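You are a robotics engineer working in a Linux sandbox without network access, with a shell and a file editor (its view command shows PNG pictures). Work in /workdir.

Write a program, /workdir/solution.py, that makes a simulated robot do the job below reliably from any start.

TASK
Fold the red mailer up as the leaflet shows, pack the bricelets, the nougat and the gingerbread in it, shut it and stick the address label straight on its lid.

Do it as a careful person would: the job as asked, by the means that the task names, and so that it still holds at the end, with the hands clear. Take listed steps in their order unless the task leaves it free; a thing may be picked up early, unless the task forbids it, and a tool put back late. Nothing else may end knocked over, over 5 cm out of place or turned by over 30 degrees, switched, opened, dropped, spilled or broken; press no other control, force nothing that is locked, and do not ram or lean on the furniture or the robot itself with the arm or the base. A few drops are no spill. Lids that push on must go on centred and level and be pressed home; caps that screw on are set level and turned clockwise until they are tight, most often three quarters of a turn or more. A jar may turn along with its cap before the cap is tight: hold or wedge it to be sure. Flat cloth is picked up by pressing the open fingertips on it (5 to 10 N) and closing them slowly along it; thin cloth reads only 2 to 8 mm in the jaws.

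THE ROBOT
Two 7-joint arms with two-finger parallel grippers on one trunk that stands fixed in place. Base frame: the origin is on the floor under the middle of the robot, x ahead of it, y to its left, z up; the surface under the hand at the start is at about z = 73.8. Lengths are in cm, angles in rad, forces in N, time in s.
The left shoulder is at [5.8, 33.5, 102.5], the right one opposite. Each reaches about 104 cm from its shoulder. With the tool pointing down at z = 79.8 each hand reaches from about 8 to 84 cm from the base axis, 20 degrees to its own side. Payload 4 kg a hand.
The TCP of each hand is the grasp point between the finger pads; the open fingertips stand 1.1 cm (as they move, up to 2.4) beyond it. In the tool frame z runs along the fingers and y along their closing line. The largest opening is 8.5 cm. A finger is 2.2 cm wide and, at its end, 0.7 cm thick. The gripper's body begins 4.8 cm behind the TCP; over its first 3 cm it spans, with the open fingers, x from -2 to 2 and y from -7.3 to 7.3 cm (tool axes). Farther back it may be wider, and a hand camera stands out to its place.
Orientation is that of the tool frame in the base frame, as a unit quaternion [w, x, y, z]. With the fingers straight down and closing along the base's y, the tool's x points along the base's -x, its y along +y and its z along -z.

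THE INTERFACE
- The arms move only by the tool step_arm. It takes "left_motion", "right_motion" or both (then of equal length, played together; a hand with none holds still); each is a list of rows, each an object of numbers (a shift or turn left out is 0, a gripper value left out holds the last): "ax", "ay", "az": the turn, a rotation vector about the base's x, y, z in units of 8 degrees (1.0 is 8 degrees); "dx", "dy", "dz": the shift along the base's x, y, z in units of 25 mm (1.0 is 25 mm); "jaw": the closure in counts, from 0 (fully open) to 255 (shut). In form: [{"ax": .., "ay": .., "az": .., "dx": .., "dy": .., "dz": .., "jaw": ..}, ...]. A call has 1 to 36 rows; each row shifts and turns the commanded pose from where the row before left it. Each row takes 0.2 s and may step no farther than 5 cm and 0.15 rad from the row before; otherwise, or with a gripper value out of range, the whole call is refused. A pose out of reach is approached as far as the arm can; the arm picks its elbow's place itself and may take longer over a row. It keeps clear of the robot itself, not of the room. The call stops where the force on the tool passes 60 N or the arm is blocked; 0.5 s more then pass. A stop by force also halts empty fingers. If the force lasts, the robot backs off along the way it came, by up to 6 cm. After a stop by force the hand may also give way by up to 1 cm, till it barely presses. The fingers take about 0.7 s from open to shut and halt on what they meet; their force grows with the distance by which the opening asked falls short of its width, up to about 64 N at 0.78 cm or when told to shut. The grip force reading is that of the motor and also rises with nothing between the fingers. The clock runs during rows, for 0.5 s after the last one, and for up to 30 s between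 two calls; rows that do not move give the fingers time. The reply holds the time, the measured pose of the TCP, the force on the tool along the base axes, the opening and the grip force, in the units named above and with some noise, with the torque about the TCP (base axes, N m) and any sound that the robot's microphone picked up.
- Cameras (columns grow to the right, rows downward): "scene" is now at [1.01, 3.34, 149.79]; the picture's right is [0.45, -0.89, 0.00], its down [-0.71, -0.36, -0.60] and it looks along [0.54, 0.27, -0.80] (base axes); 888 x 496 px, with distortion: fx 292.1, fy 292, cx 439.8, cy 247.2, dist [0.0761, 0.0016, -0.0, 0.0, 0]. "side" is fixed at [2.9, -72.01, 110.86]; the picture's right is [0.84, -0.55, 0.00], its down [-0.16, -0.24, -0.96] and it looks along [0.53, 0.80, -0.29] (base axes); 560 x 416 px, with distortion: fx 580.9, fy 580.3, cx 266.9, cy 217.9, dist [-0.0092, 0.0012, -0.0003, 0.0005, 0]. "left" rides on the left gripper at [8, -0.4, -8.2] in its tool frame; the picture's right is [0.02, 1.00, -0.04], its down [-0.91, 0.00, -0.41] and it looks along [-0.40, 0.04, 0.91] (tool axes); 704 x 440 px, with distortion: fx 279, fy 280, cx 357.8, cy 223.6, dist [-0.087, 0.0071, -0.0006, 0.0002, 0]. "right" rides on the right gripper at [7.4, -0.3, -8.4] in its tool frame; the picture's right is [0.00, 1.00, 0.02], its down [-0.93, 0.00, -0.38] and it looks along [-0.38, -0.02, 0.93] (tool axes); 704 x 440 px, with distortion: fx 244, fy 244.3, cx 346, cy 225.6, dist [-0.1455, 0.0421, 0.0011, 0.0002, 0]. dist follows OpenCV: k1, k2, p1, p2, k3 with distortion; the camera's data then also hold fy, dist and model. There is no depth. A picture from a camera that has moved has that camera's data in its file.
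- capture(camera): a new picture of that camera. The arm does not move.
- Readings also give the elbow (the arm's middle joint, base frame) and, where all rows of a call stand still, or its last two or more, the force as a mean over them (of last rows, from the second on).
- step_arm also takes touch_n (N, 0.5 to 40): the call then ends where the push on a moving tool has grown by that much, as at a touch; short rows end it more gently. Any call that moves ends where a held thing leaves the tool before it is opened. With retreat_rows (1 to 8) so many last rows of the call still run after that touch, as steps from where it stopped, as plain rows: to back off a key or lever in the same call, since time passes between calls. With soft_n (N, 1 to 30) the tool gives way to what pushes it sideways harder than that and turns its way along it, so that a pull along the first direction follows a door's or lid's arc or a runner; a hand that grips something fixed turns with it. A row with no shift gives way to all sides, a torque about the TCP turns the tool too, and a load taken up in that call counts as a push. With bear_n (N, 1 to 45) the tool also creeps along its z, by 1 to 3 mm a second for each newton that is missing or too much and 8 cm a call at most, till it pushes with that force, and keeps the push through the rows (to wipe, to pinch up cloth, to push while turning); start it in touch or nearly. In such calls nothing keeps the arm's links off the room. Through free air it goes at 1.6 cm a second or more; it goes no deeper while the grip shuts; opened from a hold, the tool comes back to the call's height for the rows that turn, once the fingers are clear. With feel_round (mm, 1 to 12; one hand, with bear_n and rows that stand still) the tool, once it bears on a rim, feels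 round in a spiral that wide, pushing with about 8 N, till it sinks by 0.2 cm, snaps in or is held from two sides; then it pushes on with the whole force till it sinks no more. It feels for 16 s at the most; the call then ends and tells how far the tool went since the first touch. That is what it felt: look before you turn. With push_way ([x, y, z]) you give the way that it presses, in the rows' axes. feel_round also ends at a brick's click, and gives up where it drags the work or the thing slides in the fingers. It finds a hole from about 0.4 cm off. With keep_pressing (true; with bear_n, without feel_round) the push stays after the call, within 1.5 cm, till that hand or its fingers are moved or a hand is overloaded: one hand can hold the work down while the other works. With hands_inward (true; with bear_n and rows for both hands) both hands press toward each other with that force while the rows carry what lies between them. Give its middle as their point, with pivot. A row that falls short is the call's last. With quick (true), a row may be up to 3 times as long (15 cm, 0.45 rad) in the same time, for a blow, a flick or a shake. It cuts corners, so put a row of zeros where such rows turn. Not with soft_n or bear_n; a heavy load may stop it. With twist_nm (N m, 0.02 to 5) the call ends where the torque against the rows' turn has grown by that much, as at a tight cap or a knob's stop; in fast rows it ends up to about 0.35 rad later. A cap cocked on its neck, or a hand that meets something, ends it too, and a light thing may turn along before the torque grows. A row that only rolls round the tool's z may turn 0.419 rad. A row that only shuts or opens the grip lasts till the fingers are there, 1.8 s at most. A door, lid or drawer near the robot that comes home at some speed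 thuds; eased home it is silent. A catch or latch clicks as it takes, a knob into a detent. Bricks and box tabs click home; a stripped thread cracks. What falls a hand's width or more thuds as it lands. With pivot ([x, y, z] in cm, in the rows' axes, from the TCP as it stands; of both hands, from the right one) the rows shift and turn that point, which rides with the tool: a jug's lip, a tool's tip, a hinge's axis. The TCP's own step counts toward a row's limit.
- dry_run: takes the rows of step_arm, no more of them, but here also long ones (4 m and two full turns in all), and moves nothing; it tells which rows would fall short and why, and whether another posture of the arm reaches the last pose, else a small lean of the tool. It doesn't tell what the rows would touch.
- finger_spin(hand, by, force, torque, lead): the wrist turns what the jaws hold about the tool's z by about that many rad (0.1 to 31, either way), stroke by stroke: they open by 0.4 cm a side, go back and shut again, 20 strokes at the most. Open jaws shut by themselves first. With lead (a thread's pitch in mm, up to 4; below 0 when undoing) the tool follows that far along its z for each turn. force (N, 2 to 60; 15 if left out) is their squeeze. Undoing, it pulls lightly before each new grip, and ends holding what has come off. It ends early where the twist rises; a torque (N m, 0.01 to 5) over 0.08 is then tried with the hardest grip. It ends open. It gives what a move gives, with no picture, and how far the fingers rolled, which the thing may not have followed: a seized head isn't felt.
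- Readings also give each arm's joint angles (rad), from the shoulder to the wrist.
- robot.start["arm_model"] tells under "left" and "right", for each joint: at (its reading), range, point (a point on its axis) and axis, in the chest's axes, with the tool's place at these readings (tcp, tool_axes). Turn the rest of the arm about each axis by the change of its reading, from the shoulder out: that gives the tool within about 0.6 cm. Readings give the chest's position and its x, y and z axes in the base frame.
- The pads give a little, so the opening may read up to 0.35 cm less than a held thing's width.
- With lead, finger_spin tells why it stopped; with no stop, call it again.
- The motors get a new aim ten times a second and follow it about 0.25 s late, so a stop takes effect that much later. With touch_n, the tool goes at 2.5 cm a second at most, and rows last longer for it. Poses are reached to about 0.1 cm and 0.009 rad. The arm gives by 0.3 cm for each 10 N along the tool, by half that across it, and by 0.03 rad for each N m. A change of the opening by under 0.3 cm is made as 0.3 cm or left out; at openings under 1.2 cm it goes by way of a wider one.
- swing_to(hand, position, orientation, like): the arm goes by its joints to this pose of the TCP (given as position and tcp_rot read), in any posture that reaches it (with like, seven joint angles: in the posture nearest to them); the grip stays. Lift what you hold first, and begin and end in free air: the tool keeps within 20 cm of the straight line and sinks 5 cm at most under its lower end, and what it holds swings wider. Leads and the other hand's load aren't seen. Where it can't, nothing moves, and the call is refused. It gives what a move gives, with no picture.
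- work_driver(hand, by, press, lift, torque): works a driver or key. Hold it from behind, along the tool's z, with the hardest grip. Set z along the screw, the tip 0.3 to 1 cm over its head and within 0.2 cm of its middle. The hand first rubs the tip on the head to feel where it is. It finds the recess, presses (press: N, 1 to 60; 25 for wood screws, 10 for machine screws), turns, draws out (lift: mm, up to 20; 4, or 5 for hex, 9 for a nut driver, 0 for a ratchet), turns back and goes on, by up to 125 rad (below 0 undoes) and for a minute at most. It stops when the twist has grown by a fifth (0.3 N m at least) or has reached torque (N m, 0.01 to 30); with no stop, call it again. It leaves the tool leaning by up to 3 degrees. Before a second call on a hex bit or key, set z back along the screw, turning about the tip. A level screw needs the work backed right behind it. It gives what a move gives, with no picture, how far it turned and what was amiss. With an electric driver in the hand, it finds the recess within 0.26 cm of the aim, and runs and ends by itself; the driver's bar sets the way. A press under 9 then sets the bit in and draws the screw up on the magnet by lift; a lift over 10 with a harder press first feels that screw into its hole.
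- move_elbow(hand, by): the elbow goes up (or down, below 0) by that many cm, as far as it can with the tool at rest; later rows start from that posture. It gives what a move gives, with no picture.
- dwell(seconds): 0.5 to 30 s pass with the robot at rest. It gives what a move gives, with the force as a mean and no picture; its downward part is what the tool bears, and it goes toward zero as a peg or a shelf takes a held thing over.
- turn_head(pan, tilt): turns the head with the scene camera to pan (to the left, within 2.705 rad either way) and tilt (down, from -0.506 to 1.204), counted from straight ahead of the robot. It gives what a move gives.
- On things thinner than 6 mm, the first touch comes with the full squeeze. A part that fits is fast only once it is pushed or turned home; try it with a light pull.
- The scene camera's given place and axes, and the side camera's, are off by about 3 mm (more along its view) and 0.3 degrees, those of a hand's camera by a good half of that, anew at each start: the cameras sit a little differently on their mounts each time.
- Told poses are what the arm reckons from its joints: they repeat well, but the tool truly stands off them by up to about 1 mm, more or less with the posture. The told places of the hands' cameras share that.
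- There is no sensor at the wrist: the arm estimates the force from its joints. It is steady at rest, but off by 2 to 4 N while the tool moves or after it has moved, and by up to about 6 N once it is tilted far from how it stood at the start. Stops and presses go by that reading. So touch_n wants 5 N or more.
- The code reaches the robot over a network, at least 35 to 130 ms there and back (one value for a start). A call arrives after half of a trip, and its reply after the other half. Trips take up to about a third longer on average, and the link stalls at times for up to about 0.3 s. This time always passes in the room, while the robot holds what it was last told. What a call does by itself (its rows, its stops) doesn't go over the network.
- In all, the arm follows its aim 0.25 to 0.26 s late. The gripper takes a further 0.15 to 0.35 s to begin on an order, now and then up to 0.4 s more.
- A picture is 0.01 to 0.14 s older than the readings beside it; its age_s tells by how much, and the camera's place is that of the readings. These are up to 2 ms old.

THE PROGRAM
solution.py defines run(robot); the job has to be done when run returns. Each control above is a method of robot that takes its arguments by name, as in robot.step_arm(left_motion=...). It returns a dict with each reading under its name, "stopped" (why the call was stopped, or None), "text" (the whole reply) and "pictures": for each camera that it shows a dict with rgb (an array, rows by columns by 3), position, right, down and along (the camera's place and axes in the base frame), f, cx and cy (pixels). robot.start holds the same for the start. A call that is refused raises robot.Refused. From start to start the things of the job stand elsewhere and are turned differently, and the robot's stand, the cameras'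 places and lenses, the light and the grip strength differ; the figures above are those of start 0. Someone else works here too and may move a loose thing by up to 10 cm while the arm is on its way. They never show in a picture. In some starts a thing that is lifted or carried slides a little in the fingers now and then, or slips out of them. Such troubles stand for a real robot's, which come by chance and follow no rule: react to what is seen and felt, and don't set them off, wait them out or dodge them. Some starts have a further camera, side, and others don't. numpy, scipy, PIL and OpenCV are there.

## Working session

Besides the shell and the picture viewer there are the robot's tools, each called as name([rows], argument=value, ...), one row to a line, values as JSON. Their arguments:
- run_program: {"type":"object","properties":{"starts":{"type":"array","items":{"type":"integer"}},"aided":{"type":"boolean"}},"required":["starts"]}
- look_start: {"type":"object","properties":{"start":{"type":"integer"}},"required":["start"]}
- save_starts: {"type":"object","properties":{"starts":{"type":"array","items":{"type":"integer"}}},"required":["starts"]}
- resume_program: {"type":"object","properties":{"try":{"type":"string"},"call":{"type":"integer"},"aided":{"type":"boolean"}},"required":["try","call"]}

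Start 0 reads:
t: 0.0
left_position: [48.87, 23.74, 103.74]
left_tcp_rot: [0.0, -0.001, 1.0, 0.0]
left_contact_force: [-0.1, 0.1, 0.1]
left_torque: [0.0, -0.05, 0.01]
left_finger_gap: 8.51
left_grip_force: 0.1
left_joint angles: [-0.325, 0.438, -0.815, 1.473, 0.319, 1.37, 2.634]
left_elbow: [22.21, 39.3, 140.8]
right_position: [50.24, -20.52, 104.14]
right_tcp_rot: [-0.001, -0.001, 1.0, 0.0]
right_contact_force: [0.0, 0.0, -0.1]
right_torque: [0.0, -0.01, 0.0]
right_finger_gap: 8.51
right_grip_force: 0.2
right_joint angles: [-0.283, 0.524, -0.927, 1.389, 0.414, 1.433, 2.508]
right_elbow: [25.6, -39.49, 139.18]
chest position: [0.0, -0.02, 102.48]
chest axes: [[1.0, 0.0003, 0.0], [-0.0003, 1.0, 0.0], [0.0, 0.0, 1.0]]
head pan, tilt: [0.468, 0.927]
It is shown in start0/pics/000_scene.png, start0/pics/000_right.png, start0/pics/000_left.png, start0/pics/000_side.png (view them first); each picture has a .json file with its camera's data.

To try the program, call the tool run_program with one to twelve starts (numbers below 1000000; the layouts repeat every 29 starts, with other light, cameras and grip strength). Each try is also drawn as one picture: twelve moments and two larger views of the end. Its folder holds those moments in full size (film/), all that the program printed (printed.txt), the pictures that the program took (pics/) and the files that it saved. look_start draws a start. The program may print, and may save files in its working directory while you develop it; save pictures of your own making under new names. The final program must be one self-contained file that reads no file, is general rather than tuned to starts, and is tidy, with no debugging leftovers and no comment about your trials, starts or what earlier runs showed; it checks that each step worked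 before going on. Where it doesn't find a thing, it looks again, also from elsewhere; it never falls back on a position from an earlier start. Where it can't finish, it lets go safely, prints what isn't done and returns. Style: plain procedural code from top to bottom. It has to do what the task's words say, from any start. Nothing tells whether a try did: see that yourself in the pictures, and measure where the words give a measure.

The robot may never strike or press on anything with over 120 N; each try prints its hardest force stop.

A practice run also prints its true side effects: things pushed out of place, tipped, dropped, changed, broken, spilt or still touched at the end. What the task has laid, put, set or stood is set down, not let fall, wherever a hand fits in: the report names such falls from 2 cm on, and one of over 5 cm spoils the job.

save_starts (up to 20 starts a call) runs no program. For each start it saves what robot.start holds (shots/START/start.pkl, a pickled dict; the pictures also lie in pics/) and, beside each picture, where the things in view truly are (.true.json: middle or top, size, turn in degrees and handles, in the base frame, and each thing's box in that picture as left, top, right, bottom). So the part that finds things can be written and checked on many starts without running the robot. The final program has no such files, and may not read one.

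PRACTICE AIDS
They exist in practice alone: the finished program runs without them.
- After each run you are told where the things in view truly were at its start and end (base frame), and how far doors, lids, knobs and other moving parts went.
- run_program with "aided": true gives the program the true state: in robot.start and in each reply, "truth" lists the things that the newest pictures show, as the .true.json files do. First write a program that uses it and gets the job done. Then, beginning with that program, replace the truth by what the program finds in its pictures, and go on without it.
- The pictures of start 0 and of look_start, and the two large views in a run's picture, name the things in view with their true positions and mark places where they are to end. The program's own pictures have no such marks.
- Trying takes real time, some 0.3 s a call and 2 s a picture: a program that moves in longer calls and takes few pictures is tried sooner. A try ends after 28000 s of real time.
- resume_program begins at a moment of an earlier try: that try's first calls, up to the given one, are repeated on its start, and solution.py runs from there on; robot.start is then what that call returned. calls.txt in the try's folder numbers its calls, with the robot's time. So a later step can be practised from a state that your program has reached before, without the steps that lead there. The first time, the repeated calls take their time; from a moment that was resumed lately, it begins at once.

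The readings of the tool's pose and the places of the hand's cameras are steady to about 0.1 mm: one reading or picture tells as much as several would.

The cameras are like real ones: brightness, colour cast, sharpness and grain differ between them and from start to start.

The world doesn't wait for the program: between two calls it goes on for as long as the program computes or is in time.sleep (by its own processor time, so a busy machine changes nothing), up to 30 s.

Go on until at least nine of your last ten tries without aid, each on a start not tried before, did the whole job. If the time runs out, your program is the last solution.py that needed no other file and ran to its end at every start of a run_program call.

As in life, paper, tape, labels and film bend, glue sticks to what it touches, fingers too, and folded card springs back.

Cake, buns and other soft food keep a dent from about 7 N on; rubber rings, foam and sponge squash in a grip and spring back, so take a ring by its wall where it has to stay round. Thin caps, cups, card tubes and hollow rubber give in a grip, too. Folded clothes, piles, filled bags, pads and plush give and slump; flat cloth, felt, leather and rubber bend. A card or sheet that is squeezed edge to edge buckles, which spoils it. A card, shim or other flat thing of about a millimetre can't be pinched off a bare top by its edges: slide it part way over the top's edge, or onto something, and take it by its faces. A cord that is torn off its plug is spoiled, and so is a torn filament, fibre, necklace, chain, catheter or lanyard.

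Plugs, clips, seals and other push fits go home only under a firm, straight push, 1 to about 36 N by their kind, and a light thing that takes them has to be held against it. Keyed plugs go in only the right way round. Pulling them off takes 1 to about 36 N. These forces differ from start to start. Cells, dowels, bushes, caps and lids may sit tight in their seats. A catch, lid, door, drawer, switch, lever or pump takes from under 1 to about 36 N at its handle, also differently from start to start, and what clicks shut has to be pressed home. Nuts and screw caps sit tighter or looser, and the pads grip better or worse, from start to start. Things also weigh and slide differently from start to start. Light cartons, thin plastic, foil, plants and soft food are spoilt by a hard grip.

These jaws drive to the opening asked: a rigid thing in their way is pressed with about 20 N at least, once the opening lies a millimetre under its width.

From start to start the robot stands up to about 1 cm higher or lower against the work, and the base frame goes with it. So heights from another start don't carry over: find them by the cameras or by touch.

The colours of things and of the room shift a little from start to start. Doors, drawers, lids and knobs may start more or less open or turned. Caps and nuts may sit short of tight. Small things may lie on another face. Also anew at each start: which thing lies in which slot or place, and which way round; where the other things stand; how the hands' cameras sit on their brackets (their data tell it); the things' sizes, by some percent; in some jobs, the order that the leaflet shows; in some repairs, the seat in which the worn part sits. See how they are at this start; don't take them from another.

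```bash
cd /workdir; ls -laR . | head -50; nproc; free -g; python3 -c "import cv2, numpy, scipy; print(cv2.__version__, numpy.__version__, scipy.__version__)"
```

```text
.:
total 16
drwxr-xr-x  4 agent agent 4096 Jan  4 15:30 .
drwxr-xr-x 22 root  root  4096 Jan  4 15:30 ..
drwxr-xr-x  2 agent agent 4096 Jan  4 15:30 pics
drwxr-xr-x  3 agent agent 4096 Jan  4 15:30 start0

./pics:
total 8
drwxr-xr-x 2 agent agent 4096 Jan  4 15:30 .
drwxr-xr-x 4 agent agent 4096 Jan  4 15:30 ..

./start0:
total 12
drwxr-xr-x 3 agent agent 4096 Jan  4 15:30 .
drwxr-xr-x 4 agent agent 4096 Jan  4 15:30 ..
drwxr-xr-x 2 agent agent 4096 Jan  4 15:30 pics

./start0/pics:
total 1748
drwxr-xr-x 2 agent agent   4096 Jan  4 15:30 .
drwxr-xr-x 3 agent agent   4096 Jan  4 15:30 ..
-rw-r--r-- 1 agent agent    270 Jan  1  1970 000_left.json
-rw-r--r-- 1 agent agent 369113 Jan  1  1970 000_left.png
-rw-r--r-- 1 agent agent    275 Jan  1  1970 000_right.json
-rw-r--r-- 1 agent agent 388028 Jan  1  1970 000_right.png
-rw-r--r-- 1 agent agent    265 Jan  1  1970 000_scene.json
-rw-r--r-- 1 agent agent 631230 Jan  1  1970 000_scene.png
-rw-r--r-- 1 agent agent    273 Jan  1  1970 000_side.json
-rw-r--r-- 1 agent agent 365762 Jan  1  1970 000_side.png
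2
               total        used        free      shared  buff/cache   available
Mem:               3           0           3           0           0           3
Swap:              0           0           0
4.12.0 2.3.5 1.16.1
```

View /workdir/start0/pics/000_scene.png

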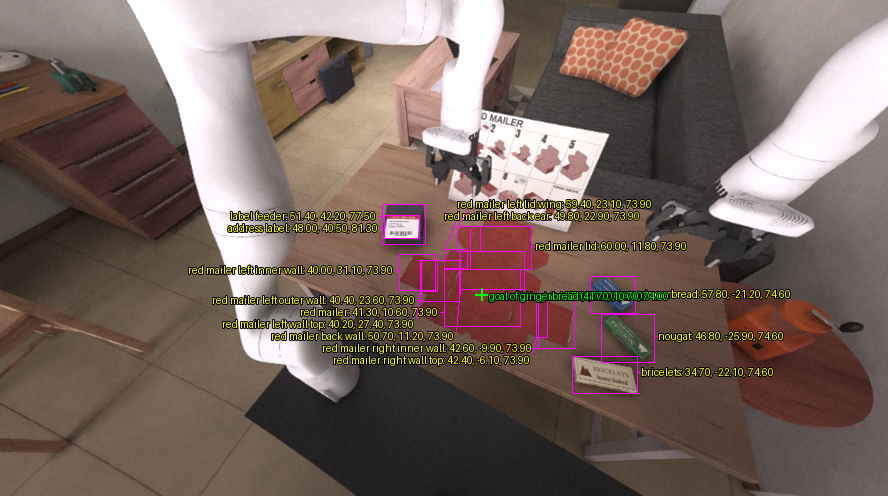

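View /workdir/start0/pics/000_right.png

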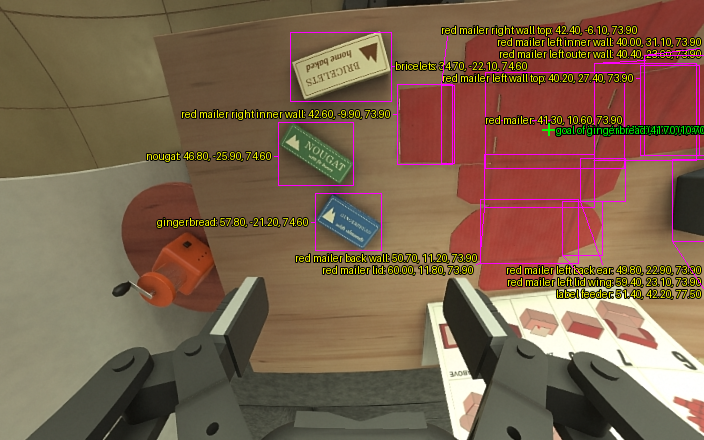

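View /workdir/start0/pics/000_left.png

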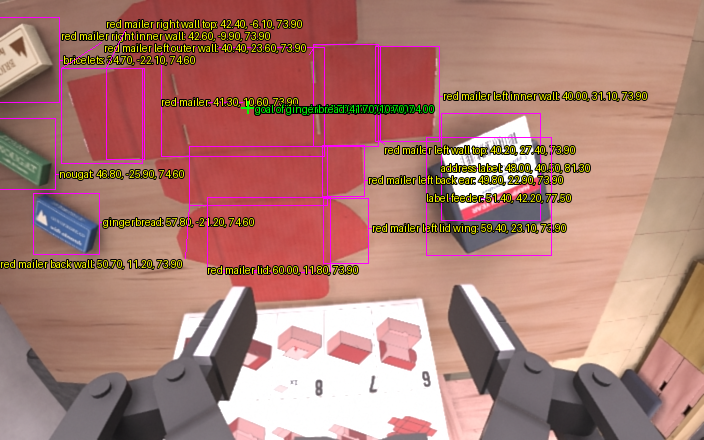

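View /workdir/start0/pics/000_side.png

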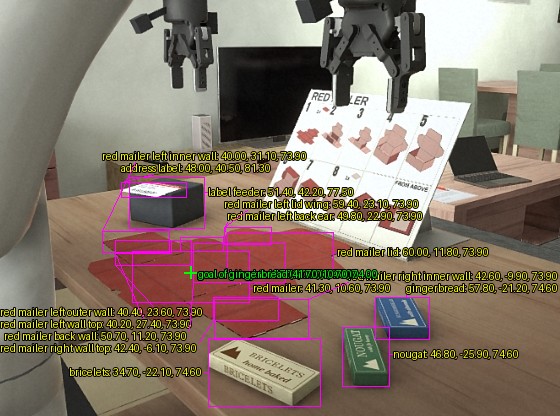

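save_starts(starts=[0,1,2,3,4,5,6,7,8,9,10,11])

```text
shots/0: start.pkl, pics/000_scene.true.json, pics/000_right.true.json, pics/000_left.true.json, pics/000_side.true.json
shots/1: start.pkl, pics/000_scene.true.json, pics/000_right.true.json, pics/000_left.true.json, pics/000_side.true.json
shots/2: start.pkl, pics/000_scene.true.json, pics/000_right.true.json, pics/000_left.true.json, pics/000_side.true.json
shots/3: start.pkl, pics/000_scene.true.json, pics/000_right.true.json, pics/000_left.true.json, pics/000_side.true.json
shots/4: start.pkl, pics/000_scene.true.json, pics/000_right.true.json, pics/000_left.true.json, pics/000_side.true.json
shots/5: start.pkl, pics/000_scene.true.json, pics/000_right.true.json, pics/000_left.true.json, pics/000_side.true.json
shots/6: start.pkl, pics/000_scene.true.json, pics/000_right.true.json, pics/000_left.true.json, pics/000_side.true.json
shots/7: start.pkl, pics/000_scene.true.json, pics/000_right.true.json, pics/000_left.true.json, pics/000_side.true.json
shots/8: start.pkl, pics/000_scene.true.json, pics/000_right.true.json, pics/000_left.true.json, pics/000_side.true.json
shots/9: start.pkl, pics/000_scene.true.json, pics/000_right.true.json, pics/000_left.true.json, pics/000_side.true.json
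shots/10: start.pkl, pics/000_scene.true.json, pics/000_right.true.json, pics/000_left.true.json, pics/000_side.true.json
shots/11: start.pkl, pics/000_scene.true.json, pics/000_right.true.json, pics/000_left.true.json, pics/000_side.true.json
```

```bash
cd /workdir; cat start0/pics/*.json; pip list 2>/dev/null | head -80
```

```text
{"position": [40.85, 23.35, 112.04], "right": [-0.02, 0.9991, 0.0377], "down": [0.9143, 0.003, 0.405], "along": [0.4045, 0.0426, -0.9136], "f": 279.0, "cx": 357.8, "cy": 223.6, "fy": 280.0, "dist": [-0.087, 0.0071, -0.0006, 0.0002, 0], "model": "radial", "age_s": 0.038}{"position": [42.95, -20.8, 112.58], "right": [-0.0004, 0.9998, -0.0177], "down": [0.9264, 0.007, 0.3765], "along": [0.3767, -0.0162, -0.9262], "f": 244.0, "cx": 346.0, "cy": 225.6, "fy": 244.3, "dist": [-0.1455, 0.0421, 0.0011, 0.0002, 0], "model": "radial", "age_s": 0.042}{"position": [1.01, 3.34, 149.79], "right": [0.4507, -0.8927, 0.0], "down": [-0.7139, -0.3604, -0.6004], "along": [0.5359, 0.2706, -0.7997], "f": 292.1, "cx": 439.8, "cy": 247.2, "fy": 292.0, "dist": [0.0761, 0.0016, -0.0, 0.0, 0], "model": "radial", "age_s": 0.03}{"position": [2.9, -72.01, 110.86], "right": [0.8358, -0.549, 0.0], "down": [-0.1579, -0.2403, -0.9578], "along": [0.5258, 0.8005, -0.2875], "f": 580.9, "cx": 266.9, "cy": 217.9, "fy": 580.3, "dist": [-0.0092, 0.0012, -0.0003, 0.0005, 0], "model": "radial", "age_s": 0.079}
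```

```bash
cd /workdir; ls shots/0 shots/0/pics; python3 - <<'E'
import json,pickle
for c in ['scene','right','left','side']:
    d=json.load(open(f'shots/0/pics/000_{c}.true.json'))
    print(c, type(d))
    if isinstance(d,dict):
        for k,v in d.items():
            if isinstance(v,list):
                print(k)
                for x in v: print('  ',x)
            else: print(k,v)
    else:
        for x in d: print('  ',x)
s=pickle.load(open('shots/0/start.pkl','rb'))
for k,v in s.items():
    if k!='pictures': print(k,v)
print({k:{a:(b if a!='rgb' else b.shape) for a,b in v.items()} for k,v in s['pictures'].items()})
E
```

```text
shots/0:
pics
start.pkl

shots/0/pics:
000_left.json
000_left.png
000_left.true.json
000_right.json
000_right.png
000_right.true.json
000_scene.json
000_scene.png
000_scene.true.json
000_side.json
000_side.png
000_side.true.json
scene <class 'dict'>
time_s 0.0
things
   {'name': 'red mailer', 'centre': [41.3, 10.6, 73.9], 'size': [18.6, 11.7, 0.2], 'yaw': -86.0, 'tilt': 0, 'foot_top_z': [73.8, 74.0], 'box': [444, 269, 520, 326]}
   {'name': 'bricelets', 'centre': [34.7, -22.1, 74.6], 'size': [12.5, 5.2, 1.7], 'yaw': -73.0, 'tilt': 0, 'foot_top_z': [73.8, 75.5], 'box': [572, 356, 637, 393]}
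   {'name': 'red mailer inside', 'top': [41.7, 10.7, 74.0], 'size': [14.7, 9.1], 'yaw': -86.0}
   {'name': 'nougat', 'centre': [46.8, -25.9, 74.6], 'size': [11.0, 3.8, 1.6], 'yaw': 56.0, 'tilt': 0, 'foot_top_z': [73.8, 75.4], 'box': [601, 314, 654, 362]}
   {'name': 'gingerbread', 'centre': [57.8, -21.2, 74.6], 'size': [9.5, 5.2, 1.6], 'yaw': 56.0, 'tilt': 0, 'foot_top_z': [73.8, 75.4], 'box': [590, 276, 635, 313]}
   {'name': 'address label', 'centre': [48.0, 40.5, 81.3], 'size': [10.0, 9.1, 0.0], 'yaw': -64.0, 'tilt': 0, 'foot_top_z': [81.2, 81.4], 'box': [384, 215, 419, 238]}
   {'name': 'red mailer left back ear', 'centre': [49.8, 22.9, 73.9], 'handles': [[49.3, 24.9, 73.9]], 'moves': 'turns', 'axis': [1.0, 0.06, 0.0], 'pivot': [50.2, 20.3, 73.9], 'now': 0.0, 'shut_open': [90.0, 0.0], 'box': [444, 249, 467, 268]}
   {'name': 'red mailer left outer wall', 'centre': [40.4, 23.6, 73.9], 'moves': 'turns', 'axis': [1.0, 0.06, 0.0], 'pivot': [40.7, 19.9, 73.9], 'now': -0.0, 'shut_open': [90.0, 0.0], 'box': [421, 260, 459, 301]}
   {'name': 'red mailer left wall top', 'centre': [40.2, 27.4, 73.9], 'moves': 'turns', 'axis': [1.0, 0.06, 0.0], 'pivot': [40.2, 27.1, 73.9], 'now': 0.0, 'shut_open': [90.0, 0.0], 'box': [420, 260, 437, 291]}
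   {'name': 'red mailer left lid wing', 'centre': [59.4, 23.1, 73.9], 'handles': [[60.3, 26.0, 73.9]], 'moves': 'turns', 'axis': [1.0, 0.06, 0.0], 'pivot': [59.4, 20.3, 73.9], 'now': 0.0, 'shut_open': [90.0, 0.0], 'box': [457, 226, 480, 251]}
   {'name': 'red mailer left inner wall', 'centre': [40.0, 31.1, 73.9], 'handles': [[39.8, 33.9, 73.9]], 'moves': 'turns', 'axis': [1.0, 0.06, 0.0], 'pivot': [40.2, 27.6, 73.9], 'now': 0.0, 'shut_open': [90.0, 0.0], 'box': [399, 254, 435, 290]}
   {'name': 'label feeder', 'centre': [51.4, 42.2, 77.5], 'size': [12.0, 11.8, 7.5], 'yaw': -64.0, 'tilt': 0, 'foot_top_z': [73.8, 81.3], 'box': [382, 204, 425, 244]}
   {'name': 'red mailer back wall', 'centre': [50.7, 11.2, 73.9], 'moves': 'turns', 'axis': [0.06, -1.0, 0.0], 'pivot': [47.1, 11.0, 73.9], 'now': -0.0, 'shut_open': [90.0, 0.0], 'box': [460, 251, 524, 289]}
   {'name': 'red mailer right inner wall', 'centre': [42.6, -9.9, 73.9], 'handles': [[42.8, -12.7, 73.9]], 'moves': 'turns', 'axis': [-1.0, -0.06, 0.0], 'pivot': [42.4, -6.3, 73.9], 'now': 0.0, 'shut_open': [90.0, 0.0], 'box': [538, 300, 574, 348]}
   {'name': 'red mailer lid', 'centre': [60.0, 11.8, 73.9], 'moves': 'turns', 'axis': [0.06, -1.0, 0.0], 'pivot': [54.3, 11.5, 73.9], 'now': 0.0, 'shut_open': [90.0, 0.0], 'box': [470, 226, 531, 269]}
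   {'name': 'red mailer right wall top', 'centre': [42.4, -6.1, 73.9], 'moves': 'turns', 'axis': [-1.0, -0.06, 0.0], 'pivot': [42.4, -5.9, 73.9], 'now': 0.0, 'shut_open': [90.0, 0.0], 'box': [536, 299, 547, 337]}
right <class 'dict'>
time_s 0.0
things
   {'name': 'red mailer', 'centre': [41.3, 10.6, 73.9], 'size': [18.6, 11.7, 0.2], 'yaw': -86.0, 'tilt': 0, 'foot_top_z': [73.8, 74.0], 'box': [485, 72, 624, 168]}
   {'name': 'bricelets', 'centre': [34.7, -22.1, 74.6], 'size': [12.5, 5.2, 1.7], 'yaw': -73.0, 'tilt': 0, 'foot_top_z': [73.8, 75.5], 'box': [290, 32, 391, 101]}
   {'name': 'red mailer inside', 'top': [41.7, 10.7, 74.0], 'size': [14.7, 9.1], 'yaw': -86.0}
   {'name': 'nougat', 'centre': [46.8, -25.9, 74.6], 'size': [11.0, 3.8, 1.6], 'yaw': 56.0, 'tilt': 0, 'foot_top_z': [73.8, 75.4], 'box': [278, 122, 353, 185]}
   {'name': 'gingerbread', 'centre': [57.8, -21.2, 74.6], 'size': [9.5, 5.2, 1.6], 'yaw': 56.0, 'tilt': 0, 'foot_top_z': [73.8, 75.4], 'box': [315, 193, 381, 250]}
   {'name': 'address label', 'centre': [48.0, 40.5, 81.3], 'size': [10.0, 9.1, 0.0], 'yaw': -64.0, 'tilt': 0, 'foot_top_z': [81.2, 81.4]}
   {'name': 'red mailer left back ear', 'centre': [49.8, 22.9, 73.9], 'handles': [[49.3, 24.9, 73.9]], 'moves': 'turns', 'axis': [1.0, 0.06, 0.0], 'pivot': [50.2, 20.3, 73.9], 'now': 0.0, 'shut_open': [90.0, 0.0], 'box': [580, 158, 625, 201]}
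   {'name': 'red mailer left outer wall', 'centre': [40.4, 23.6, 73.9], 'moves': 'turns', 'axis': [1.0, 0.06, 0.0], 'pivot': [40.7, 19.9, 73.9], 'now': -0.0, 'shut_open': [90.0, 0.0], 'box': [594, 63, 696, 160]}
   {'name': 'red mailer left wall top', 'centre': [40.2, 27.4, 73.9], 'moves': 'turns', 'axis': [1.0, 0.06, 0.0], 'pivot': [40.2, 27.1, 73.9], 'now': 0.0, 'shut_open': [90.0, 0.0], 'box': [640, 65, 699, 155]}
   {'name': 'red mailer left lid wing', 'centre': [59.4, 23.1, 73.9], 'handles': [[60.3, 26.0, 73.9]], 'moves': 'turns', 'axis': [1.0, 0.06, 0.0], 'pivot': [59.4, 20.3, 73.9], 'now': 0.0, 'shut_open': [90.0, 0.0], 'box': [562, 201, 602, 255]}
   {'name': 'red mailer left inner wall', 'centre': [40.0, 31.1, 73.9], 'handles': [[39.8, 33.9, 73.9]], 'moves': 'turns', 'axis': [1.0, 0.06, 0.0], 'pivot': [40.2, 27.6, 73.9], 'now': 0.0, 'shut_open': [90.0, 0.0], 'box': [644, 55, 755, 155]}
   {'name': 'label feeder', 'centre': [51.4, 42.2, 77.5], 'size': [12.0, 11.8, 7.5], 'yaw': -64.0, 'tilt': 0, 'foot_top_z': [73.8, 81.3], 'box': [672, 159, 734, 241]}
   {'name': 'red mailer back wall', 'centre': [50.7, 11.2, 73.9], 'moves': 'turns', 'axis': [0.06, -1.0, 0.0], 'pivot': [47.1, 11.0, 73.9], 'now': -0.0, 'shut_open': [90.0, 0.0], 'box': [484, 154, 594, 207]}
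   {'name': 'red mailer right inner wall', 'centre': [42.6, -9.9, 73.9], 'handles': [[42.8, -12.7, 73.9]], 'moves': 'turns', 'axis': [-1.0, -0.06, 0.0], 'pivot': [42.4, -6.3, 73.9], 'now': 0.0, 'shut_open': [90.0, 0.0], 'box': [397, 84, 452, 164]}
   {'name': 'red mailer lid', 'centre': [60.0, 11.8, 73.9], 'moves': 'turns', 'axis': [0.06, -1.0, 0.0], 'pivot': [54.3, 11.5, 73.9], 'now': 0.0, 'shut_open': [90.0, 0.0], 'box': [480, 199, 578, 263]}
   {'name': 'red mailer right wall top', 'centre': [42.4, -6.1, 73.9], 'moves': 'turns', 'axis': [-1.0, -0.06, 0.0], 'pivot': [42.4, -5.9, 73.9], 'now': 0.0, 'shut_open': [90.0, 0.0], 'box': [441, 85, 454, 163]}
left <class 'dict'>
time_s 0.0
things
   {'name': 'red mailer', 'centre': [41.3, 10.6, 73.9], 'size': [18.6, 11.7, 0.2], 'yaw': -86.0, 'tilt': 0, 'foot_top_z': [73.8, 74.0], 'box': [161, 47, 324, 156]}
   {'name': 'bricelets', 'centre': [34.7, -22.1, 74.6], 'size': [12.5, 5.2, 1.7], 'yaw': -73.0, 'tilt': 0, 'foot_top_z': [73.8, 75.5], 'box': [-17, 17, 59, 102]}
   {'name': 'red mailer inside', 'top': [41.7, 10.7, 74.0], 'size': [14.7, 9.1], 'yaw': -86.0}
   {'name': 'nougat', 'centre': [46.8, -25.9, 74.6], 'size': [11.0, 3.8, 1.6], 'yaw': 56.0, 'tilt': 0, 'foot_top_z': [73.8, 75.4], 'box': [-22, 118, 55, 189]}
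   {'name': 'gingerbread', 'centre': [57.8, -21.2, 74.6], 'size': [9.5, 5.2, 1.6], 'yaw': 56.0, 'tilt': 0, 'foot_top_z': [73.8, 75.4], 'box': [33, 193, 99, 254]}
   {'name': 'address label', 'centre': [48.0, 40.5, 81.3], 'size': [10.0, 9.1, 0.0], 'yaw': -64.0, 'tilt': 0, 'foot_top_z': [81.2, 81.4], 'box': [441, 113, 540, 220]}
   {'name': 'red mailer left back ear', 'centre': [49.8, 22.9, 73.9], 'handles': [[49.3, 24.9, 73.9]], 'moves': 'turns', 'axis': [1.0, 0.06, 0.0], 'pivot': [50.2, 20.3, 73.9], 'now': 0.0, 'shut_open': [90.0, 0.0], 'box': [322, 145, 364, 196]}
   {'name': 'red mailer left outer wall', 'centre': [40.4, 23.6, 73.9], 'moves': 'turns', 'axis': [1.0, 0.06, 0.0], 'pivot': [40.7, 19.9, 73.9], 'now': -0.0, 'shut_open': [90.0, 0.0], 'box': [313, 44, 378, 146]}
   {'name': 'red mailer left wall top', 'centre': [40.2, 27.4, 73.9], 'moves': 'turns', 'axis': [1.0, 0.06, 0.0], 'pivot': [40.2, 27.1, 73.9], 'now': 0.0, 'shut_open': [90.0, 0.0], 'box': [375, 46, 380, 141]}
   {'name': 'red mailer left lid wing', 'centre': [59.4, 23.1, 73.9], 'handles': [[60.3, 26.0, 73.9]], 'moves': 'turns', 'axis': [1.0, 0.06, 0.0], 'pivot': [59.4, 20.3, 73.9], 'now': 0.0, 'shut_open': [90.0, 0.0], 'box': [323, 198, 368, 263]}
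   {'name': 'red mailer left inner wall', 'centre': [40.0, 31.1, 73.9], 'handles': [[39.8, 33.9, 73.9]], 'moves': 'turns', 'axis': [1.0, 0.06, 0.0], 'pivot': [40.2, 27.6, 73.9], 'now': 0.0, 'shut_open': [90.0, 0.0], 'box': [378, 46, 439, 141]}
   {'name': 'label feeder', 'centre': [51.4, 42.2, 77.5], 'size': [12.0, 11.8, 7.5], 'yaw': -64.0, 'tilt': 0, 'foot_top_z': [73.8, 81.3], 'box': [426, 137, 551, 255]}
   {'name': 'red mailer back wall', 'centre': [50.7, 11.2, 73.9], 'moves': 'turns', 'axis': [0.06, -1.0, 0.0], 'pivot': [47.1, 11.0, 73.9], 'now': -0.0, 'shut_open': [90.0, 0.0], 'box': [189, 146, 327, 205]}
   {'name': 'red mailer right inner wall', 'centre': [42.6, -9.9, 73.9], 'handles': [[42.8, -12.7, 73.9]], 'moves': 'turns', 'axis': [-1.0, -0.06, 0.0], 'pivot': [42.4, -6.3, 73.9], 'now': 0.0, 'shut_open': [90.0, 0.0], 'box': [61, 68, 142, 163]}
   {'name': 'red mailer lid', 'centre': [60.0, 11.8, 73.9], 'moves': 'turns', 'axis': [0.06, -1.0, 0.0], 'pivot': [54.3, 11.5, 73.9], 'now': 0.0, 'shut_open': [90.0, 0.0], 'box': [207, 197, 330, 272]}
   {'name': 'red mailer right wall top', 'centre': [42.4, -6.1, 73.9], 'moves': 'turns', 'axis': [-1.0, -0.06, 0.0], 'pivot': [42.4, -5.9, 73.9], 'now': 0.0, 'shut_open': [90.0, 0.0], 'box': [106, 68, 144, 159]}
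side <class 'dict'>
time_s 0.0
things
   {'name': 'red mailer', 'centre': [41.3, 10.6, 73.9], 'size': [18.6, 11.7, 0.2], 'yaw': -86.0, 'tilt': 0, 'foot_top_z': [73.8, 74.0], 'box': [132, 251, 249, 302]}
   {'name': 'bricelets', 'centre': [34.7, -22.1, 74.6], 'size': [12.5, 5.2, 1.7], 'yaw': -73.0, 'tilt': 0, 'foot_top_z': [73.8, 75.5], 'box': [208, 338, 320, 406]}
   {'name': 'red mailer inside', 'top': [41.7, 10.7, 74.0], 'size': [14.7, 9.1], 'yaw': -86.0}
   {'name': 'nougat', 'centre': [46.8, -25.9, 74.6], 'size': [11.0, 3.8, 1.6], 'yaw': 56.0, 'tilt': 0, 'foot_top_z': [73.8, 75.4], 'box': [342, 327, 389, 386]}
   {'name': 'gingerbread', 'centre': [57.8, -21.2, 74.6], 'size': [9.5, 5.2, 1.6], 'yaw': 56.0, 'tilt': 0, 'foot_top_z': [73.8, 75.4], 'box': [375, 297, 429, 339]}
   {'name': 'address label', 'centre': [48.0, 40.5, 81.3], 'size': [10.0, 9.1, 0.0], 'yaw': -64.0, 'tilt': 0, 'foot_top_z': [81.2, 81.4], 'box': [121, 182, 186, 197]}
   {'name': 'red mailer left back ear', 'centre': [49.8, 22.9, 73.9], 'handles': [[49.3, 24.9, 73.9]], 'moves': 'turns', 'axis': [1.0, 0.06, 0.0], 'pivot': [50.2, 20.3, 73.9], 'now': 0.0, 'shut_open': [90.0, 0.0], 'box': [180, 237, 223, 251]}
   {'name': 'red mailer left outer wall', 'centre': [40.4, 23.6, 73.9], 'moves': 'turns', 'axis': [1.0, 0.06, 0.0], 'pivot': [40.7, 19.9, 73.9], 'now': -0.0, 'shut_open': [90.0, 0.0], 'box': [115, 240, 191, 265]}
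   {'name': 'red mailer left wall top', 'centre': [40.2, 27.4, 73.9], 'moves': 'turns', 'axis': [1.0, 0.06, 0.0], 'pivot': [40.2, 27.1, 73.9], 'now': 0.0, 'shut_open': [90.0, 0.0], 'box': [115, 240, 171, 253]}
   {'name': 'red mailer left lid wing', 'centre': [59.4, 23.1, 73.9], 'handles': [[60.3, 26.0, 73.9]], 'moves': 'turns', 'axis': [1.0, 0.06, 0.0], 'pivot': [59.4, 20.3, 73.9], 'now': 0.0, 'shut_open': [90.0, 0.0], 'box': [224, 227, 271, 244]}
   {'name': 'red mailer left inner wall', 'centre': [40.0, 31.1, 73.9], 'handles': [[39.8, 33.9, 73.9]], 'moves': 'turns', 'axis': [1.0, 0.06, 0.0], 'pivot': [40.2, 27.6, 73.9], 'now': 0.0, 'shut_open': [90.0, 0.0], 'box': [102, 231, 169, 252]}
   {'name': 'label feeder', 'centre': [51.4, 42.2, 77.5], 'size': [12.0, 11.8, 7.5], 'yaw': -64.0, 'tilt': 0, 'foot_top_z': [73.8, 81.3], 'box': [129, 177, 204, 228]}
   {'name': 'red mailer back wall', 'centre': [50.7, 11.2, 73.9], 'moves': 'turns', 'axis': [0.06, -1.0, 0.0], 'pivot': [47.1, 11.0, 73.9], 'now': -0.0, 'shut_open': [90.0, 0.0], 'box': [193, 243, 285, 282]}
   {'name': 'red mailer right inner wall', 'centre': [42.6, -9.9, 73.9], 'handles': [[42.8, -12.7, 73.9]], 'moves': 'turns', 'axis': [-1.0, -0.06, 0.0], 'pivot': [42.4, -6.3, 73.9], 'now': 0.0, 'shut_open': [90.0, 0.0], 'box': [214, 299, 308, 339]}
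   {'name': 'red mailer lid', 'centre': [60.0, 11.8, 73.9], 'moves': 'turns', 'axis': [0.06, -1.0, 0.0], 'pivot': [54.3, 11.5, 73.9], 'now': 0.0, 'shut_open': [90.0, 0.0], 'box': [227, 232, 333, 271]}
   {'name': 'red mailer right wall top', 'centre': [42.4, -6.1, 73.9], 'moves': 'turns', 'axis': [-1.0, -0.06, 0.0], 'pivot': [42.4, -5.9, 73.9], 'now': 0.0, 'shut_open': [90.0, 0.0], 'box': [213, 297, 278, 320]}
stopped None
text t: 0.0
left_position: [48.87, 23.74, 103.74]
left_tcp_rot: [0.0, -0.001, 1.0, 0.0]
left_contact_force: [-0.1, 0.1, 0.1]
left_torque: [0.0, -0.05, 0.01]
left_finger_gap: 8.51
left_grip_force: 0.1
left_joint angles: [-0.325, 0.438, -0.815, 1.473, 0.319, 1.37, 2.634]
left_elbow: [22.21, 39.3, 140.8]
right_position: [50.24, -20.52, 104.14]
right_tcp_rot: [-0.001, -0.001, 1.0, 0.0]
right_contact_force: [0.0, 0.0, -0.1]
right_torque: [0.0, -0.01, 0.0]
right_finger_gap: 8.51
right_grip_force: 0.2
right_joint angles: [-0.283, 0.524, -0.927, 1.389, 0.414, 1.433, 2.508]
right_elbow: [25.6, -39.49, 139.18]
chest position: [0.0, -0.02, 102.48]
chest axes: [[1.0, 0.0003, 0.0], [-0.0003, 1.0, 0.0], [0.0, 0.0, 1.0]]
head pan, tilt: [0.468, 0.927]
t 0.0
left_position [48.87, 23.74, 103.74]
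left_tcp_rot [0.0, -0.001, 1.0, 0.0]
left_contact_force [-0.1, 0.1, 0.1]
left_torque [0.0, -0.05, 0.01]
left_finger_gap 8.51
left_grip_force 0.1
left_joint angles [-0.325, 0.438, -0.815, 1.473, 0.319, 1.37, 2.634]
left_elbow [22.21, 39.3, 140.8]
right_position [50.24, -20.52, 104.14]
right_tcp_rot [-0.001, -0.001, 1.0, 0.0]
right_contact_force [0.0, 0.0, -0.1]
right_torque [0.0, -0.01, 0.0]
right_finger_gap 8.51
right_grip_force 0.2
right_joint angles [-0.283, 0.524, -0.927, 1.389, 0.414, 1.433, 2.508]
right_elbow [25.6, -39.49, 139.18]
chest position [0.0, -0.02, 102.48]
chest axes [[1.0, 0.0003, 0.0], [-0.0003, 1.0, 0.0], [0.0, 0.0, 1.0]]
head pan, tilt [0.468, 0.927]
arm_model {'left': {'at': [-0.32533, 0.43738, -0.81542, 1.47306, 0.32009, 1.36939, 2.63353], 'range': [[-3.05433, 3.05433], [-2.19911, 2.19911], [-3.05433, 3.05433], [0.03491, 2.53073], [-3.05433, 3.05433], [-2.04204, 2.04204], [-3.05433, 3.05433]], 'point': [[6.0, 33.0, -12.84], [5.83, 33.51, 0.0], [14.07, 36.96, 19.06], [22.26, 39.26, 38.31], [39.85, 28.79, 34.32], [48.91, 23.74, 32.2], [48.89, 23.73, 15.45]], 'axis': [[0.0, 0.0, -1.0], [-0.3196, 0.9476, 0.0], [0.4014, 0.1354, 0.9058], [0.4058, 0.8604, -0.3084], [0.8563, -0.4758, -0.2007], [0.4857, 0.8741, -0.0002], [-0.0006, 0.0002, -1.0]], 'slides': [False, False, False, False, False, False, False], 'tcp': [48.88, 23.73, 1.25], 'tool_axes': [[-1.0, -0.001, 0.0006], [-0.001, 1.0, 0.0002], [-0.0006, 0.0002, -1.0]]}, 'right': {'at': [-0.28344, 0.52342, -0.92677, 1.38893, 0.41382, 1.43274, 2.50856], 'range': [[-3.05433, 3.05433], [-2.19911, 2.19911], [-3.05433, 3.05433], [0.03491, 2.53073], [-3.05433, 3.05433], [-2.04204, 2.04204], [-3.05433, 3.05433]], 'point': [[6.0, -33.0, -12.84], [5.85, -33.52, 0.0], [15.77, -37.07, 18.22], [25.55, -39.52, 36.7], [41.86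, -26.79, 34.07], [50.3, -20.56, 32.6], [50.26, -20.54, 15.86]], 'axis': [[0.0, 0.0, 1.0], [0.2796, 0.9601, 0.0], [-0.4799, 0.1398, -0.8661], [-0.4972, 0.7701, 0.3997], [-0.7978, -0.5869, 0.1384], [-0.5924, 0.8057, 0.0016], [0.0017, -0.0007, 1.0]], 'slides': [False, False, False, False, False, False, False], 'tcp': [50.24, -20.53, 1.65], 'tool_axes': [[-1.0, -0.0009, 0.0017], [-0.0009, 1.0, 0.0007], [-0.0017, 0.0007, -1.0]]}}
{'scene': {'position': array([  1.01,   3.34, 149.79]), 'right': array([ 0.4507, -0.8927,  0.    ]), 'down': array([-0.7139, -0.3604, -0.6004]), 'along': array([ 0.5359,  0.2706, -0.7997]), 'f': 292.1, 'cx': 439.8, 'cy': 247.2, 'fy': 292.0, 'dist': array([ 0.0761,  0.0016, -0.    ,  0.    ,  0.    ]), 'model': 'radial', 'age_s': 0.03, 'rgb': (496, 888, 3)}, 'right': {'position': array([ 42.95, -20.8 , 112.58]), 'right': array([-4.000e-04,  9.998e-01, -1.770e-02]), 'down': array([0.9264, 0.007 , 0.3765]), 'along': array([ 0.3767, -0.0162, -0.9262]), 'f': 244.0, 'cx': 346.0, 'cy': 225.6, 'fy': 244.3, 'dist': array([-0.1455,  0.0421,  0.0011,  0.0002,  0.    ]), 'model': 'radial', 'age_s': 0.042, 'rgb': (440, 704, 3)}, 'left': {'position': array([ 40.85,  23.35, 112.04]), 'right': array([-0.02  ,  0.9991,  0.0377]), 'down': array([0.9143, 0.003 , 0.405 ]), 'along': array([ 0.4045,  0.0426, -0.9136]), 'f': 279.0, 'cx': 357.8, 'cy': 223.6, 'fy': 280.0, 'dist': array([-0.087 ,  0.0071, -0.0006,  0.0002,  0.    ]), 'model': 'radial', 'age_s': 0.038, 'rgb': (440, 704, 3)}, 'side': {'position': array([  2.9 , -72.01, 110.86]), 'right': array([ 0.8358, -0.549 ,  0.    ]), 'down': array([-0.1579, -0.2403, -0.9578]), 'along': array([ 0.5258,  0.8005, -0.2875]), 'f': 580.9, 'cx': 266.9, 'cy': 217.9, 'fy': 580.3, 'dist': array([-0.0092,  0.0012, -0.0003,  0.0005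,  0.    ]), 'model': 'radial', 'age_s': 0.079, 'rgb': (416, 560, 3)}}
```

```bash
cd /workdir; mkdir -p dev v; cat > dev/summ.py <<'E'
import json,pickle,glob,sys
def things(s):
    T={}
    for f in sorted(glob.glob(f'/workdir/shots/{s}/pics/000_*.true.json')):
        for t in json.load(open(f))['things']: T[t['name']]=t
    return T
if __name__=='__main__':
  for s in sys.argv[1:]:
    T=things(s)
    print('==',s)
    for n,t in T.items():
        if 'size' in t and 'centre' in t: print('  ',n,t['centre'],t['size'],t['yaw'],t['tilt'])
E
python3 dev/summ.py 1 2 3 4 5 6 7 8 9 10 11
python3 - <<'E'
from PIL import Image
ims=[Image.open(f'/workdir/shots/{s}/pics/000_scene.png').resize((666,372)) for s in range(0,12)]
W=Image.new('RGB',(666*3,372*4))
for i,m in enumerate(ims): W.paste(m,(666*(i%3),372*(i//3)))
W.save('/workdir/v/a.png')
E
```

```text
== 1
   red mailer [50.9, 1.7, 74.2] [18.6, 11.7, 0.2] -77.0 0
   bricelets [46.6, -37.8, 75.0] [12.5, 5.2, 1.7] 49.0 0
   nougat [56.7, -30.3, 74.9] [10.9, 3.8, 1.7] 131.0 0
   gingerbread [70.6, -25.8, 74.9] [9.5, 5.2, 1.5] 1.0 0
   address label [56.0, 34.0, 81.6] [10.0, 9.1, 0.0] -114.0 0
   label feeder [59.4, 32.5, 77.9] [12.0, 11.8, 7.5] -114.0 0
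== 2
   red mailer [49.1, -9.3, 75.0] [18.6, 11.7, 0.2] -109.0 0
   bricelets [42.6, -31.4, 76.0] [12.5, 5.2, 1.7] 1.0 0
   nougat [59.8, -35.7, 75.7] [11.1, 3.9, 1.6] 103.0 0
   gingerbread [70.1, -37.6, 75.7] [10.8, 6.0, 1.5] -128.0 0
   address label [47.0, 33.5, 82.4] [10.0, 9.1, 0.0] -98.0 0
== 3
   red mailer [43.4, 5.6, 73.9] [18.6, 11.7, 0.2] -76.0 0
   bricelets [36.8, -24.5, 74.7] [12.5, 5.2, 1.7] 85.0 0
   nougat [53.7, -27.1, 74.6] [10.7, 3.7, 1.5] -121.0 0
   gingerbread [62.3, -18.1, 74.7] [10.4, 5.7, 1.6] -58.0 0
   address label [49.5, 44.2, 81.4] [10.0, 9.1, 0.0] -80.0 0
== 4
   red mailer [41.5, -4.6, 74.7] [18.6, 11.7, 0.2] -120.0 0
   bricelets [30.1, -39.3, 75.5] [12.5, 5.2, 1.7] 134.0 0
   nougat [39.8, -35.6, 75.4] [12.3, 4.3, 1.6] -85.0 0
   gingerbread [51.1, -35.3, 75.4] [9.7, 5.4, 1.6] -29.0 0
   address label [52.1, 29.3, 82.1] [10.0, 9.1, 0.0] -81.0 0
== 5
   red mailer [45.9, 5.7, 73.5] [18.6, 11.7, 0.2] -64.0 0
   bricelets [44.4, -33.2, 74.3] [12.5, 5.2, 1.7] 59.0 0
   nougat [54.7, -27.4, 74.2] [11.3, 3.9, 1.5] -74.0 0
   gingerbread [63.7, -30.4, 74.2] [10.1, 5.5, 1.6] -114.0 0
   address label [51.4, 39.2, 81.0] [10.0, 9.1, 0.0] -88.0 0
   label feeder [55.1, 39.4, 77.2] [12.0, 11.8, 7.5] -88.0 0
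== 6
   red mailer [58.0, 1.2, 75.0] [18.6, 11.7, 0.2] -93.0 0
   bricelets [49.7, -32.3, 75.7] [12.5, 5.2, 1.7] -101.0 0
   nougat [58.0, -36.7, 75.7] [11.0, 3.8, 1.6] -109.0 0
   gingerbread [73.8, -37.2, 75.7] [10.2, 5.6, 1.6] 1.0 0
   address label [67.7, 35.7, 82.4] [10.0, 9.1, 0.0] -60.0 0
== 7
   red mailer [53.3, 5.5, 73.1] [18.6, 11.7, 0.2] -114.0 0
   bricelets [50.4, -33.8, 73.9] [12.5, 5.2, 1.7] 142.0 0
   nougat [60.8, -28.5, 73.8] [11.3, 3.9, 1.5] -87.0 0
   gingerbread [70.1, -24.7, 73.8] [9.9, 5.4, 1.5] -76.0 0
   address label [61.4, 40.5, 80.5] [10.0, 9.1, 0.0] -92.0 0
== 8
   red mailer [42.6, -8.3, 75.1] [18.6, 11.7, 0.2] -80.0 0
   bricelets [38.1, -42.1, 75.8] [12.5, 5.2, 1.7] -103.0 0
   nougat [46.1, -43.3, 75.7] [11.4, 4.0, 1.5] -84.0 0
   gingerbread [58.6, -38.0, 75.8] [10.0, 5.5, 1.6] -58.0 0
   address label [40.2, 30.2, 82.5] [10.0, 9.1, 0.0] -58.0 0
   label feeder [43.4, 32.3, 78.7] [12.0, 11.8, 7.5] -58.0 0
== 9
   red mailer [58.4, -3.9, 73.9] [18.6, 11.7, 0.2] -64.0 0
   bricelets [48.3, -39.5, 74.6] [12.5, 5.2, 1.7] 94.0 0
   nougat [59.2, -41.0, 74.6] [12.0, 4.2, 1.7] -104.0 0
   gingerbread [67.5, -34.8, 74.6] [9.2, 5.1, 1.6] -66.0 0
   address label [57.2, 30.4, 81.3] [10.0, 9.1, 0.0] -95.0 0
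   label feeder [61.0, 30.1, 77.5] [12.0, 11.8, 7.5] -95.0 0
== 10
   red mailer [56.7, 8.4, 74.5] [18.6, 11.7, 0.2] -131.0 0
   bricelets [54.4, -37.7, 75.2] [12.5, 5.2, 1.7] 90.0 0
   nougat [63.3, -31.8, 75.2] [11.2, 3.9, 1.6] -96.0 0
   gingerbread [76.5, -34.7, 75.2] [10.2, 5.6, 1.5] 111.0 0
   address label [57.1, 36.8, 81.9] [10.0, 9.1, 0.0] -88.0 0
   label feeder [60.9, 36.9, 78.1] [12.0, 11.8, 7.5] -88.0 0
== 11
   red mailer [40.8, 0.8, 73.3] [18.6, 11.7, 0.2] -42.0 0
   bricelets [37.3, -37.5, 74.1] [12.5, 5.2, 1.7] -167.0 0
   nougat [47.5, -32.9, 74.0] [11.2, 3.9, 1.5] -87.0 0
   gingerbread [58.5, -29.9, 74.0] [10.6, 5.9, 1.5] 169.0 0
   address label [38.3, 37.5, 80.7] [10.0, 9.1, 0.0] -69.0 0
```

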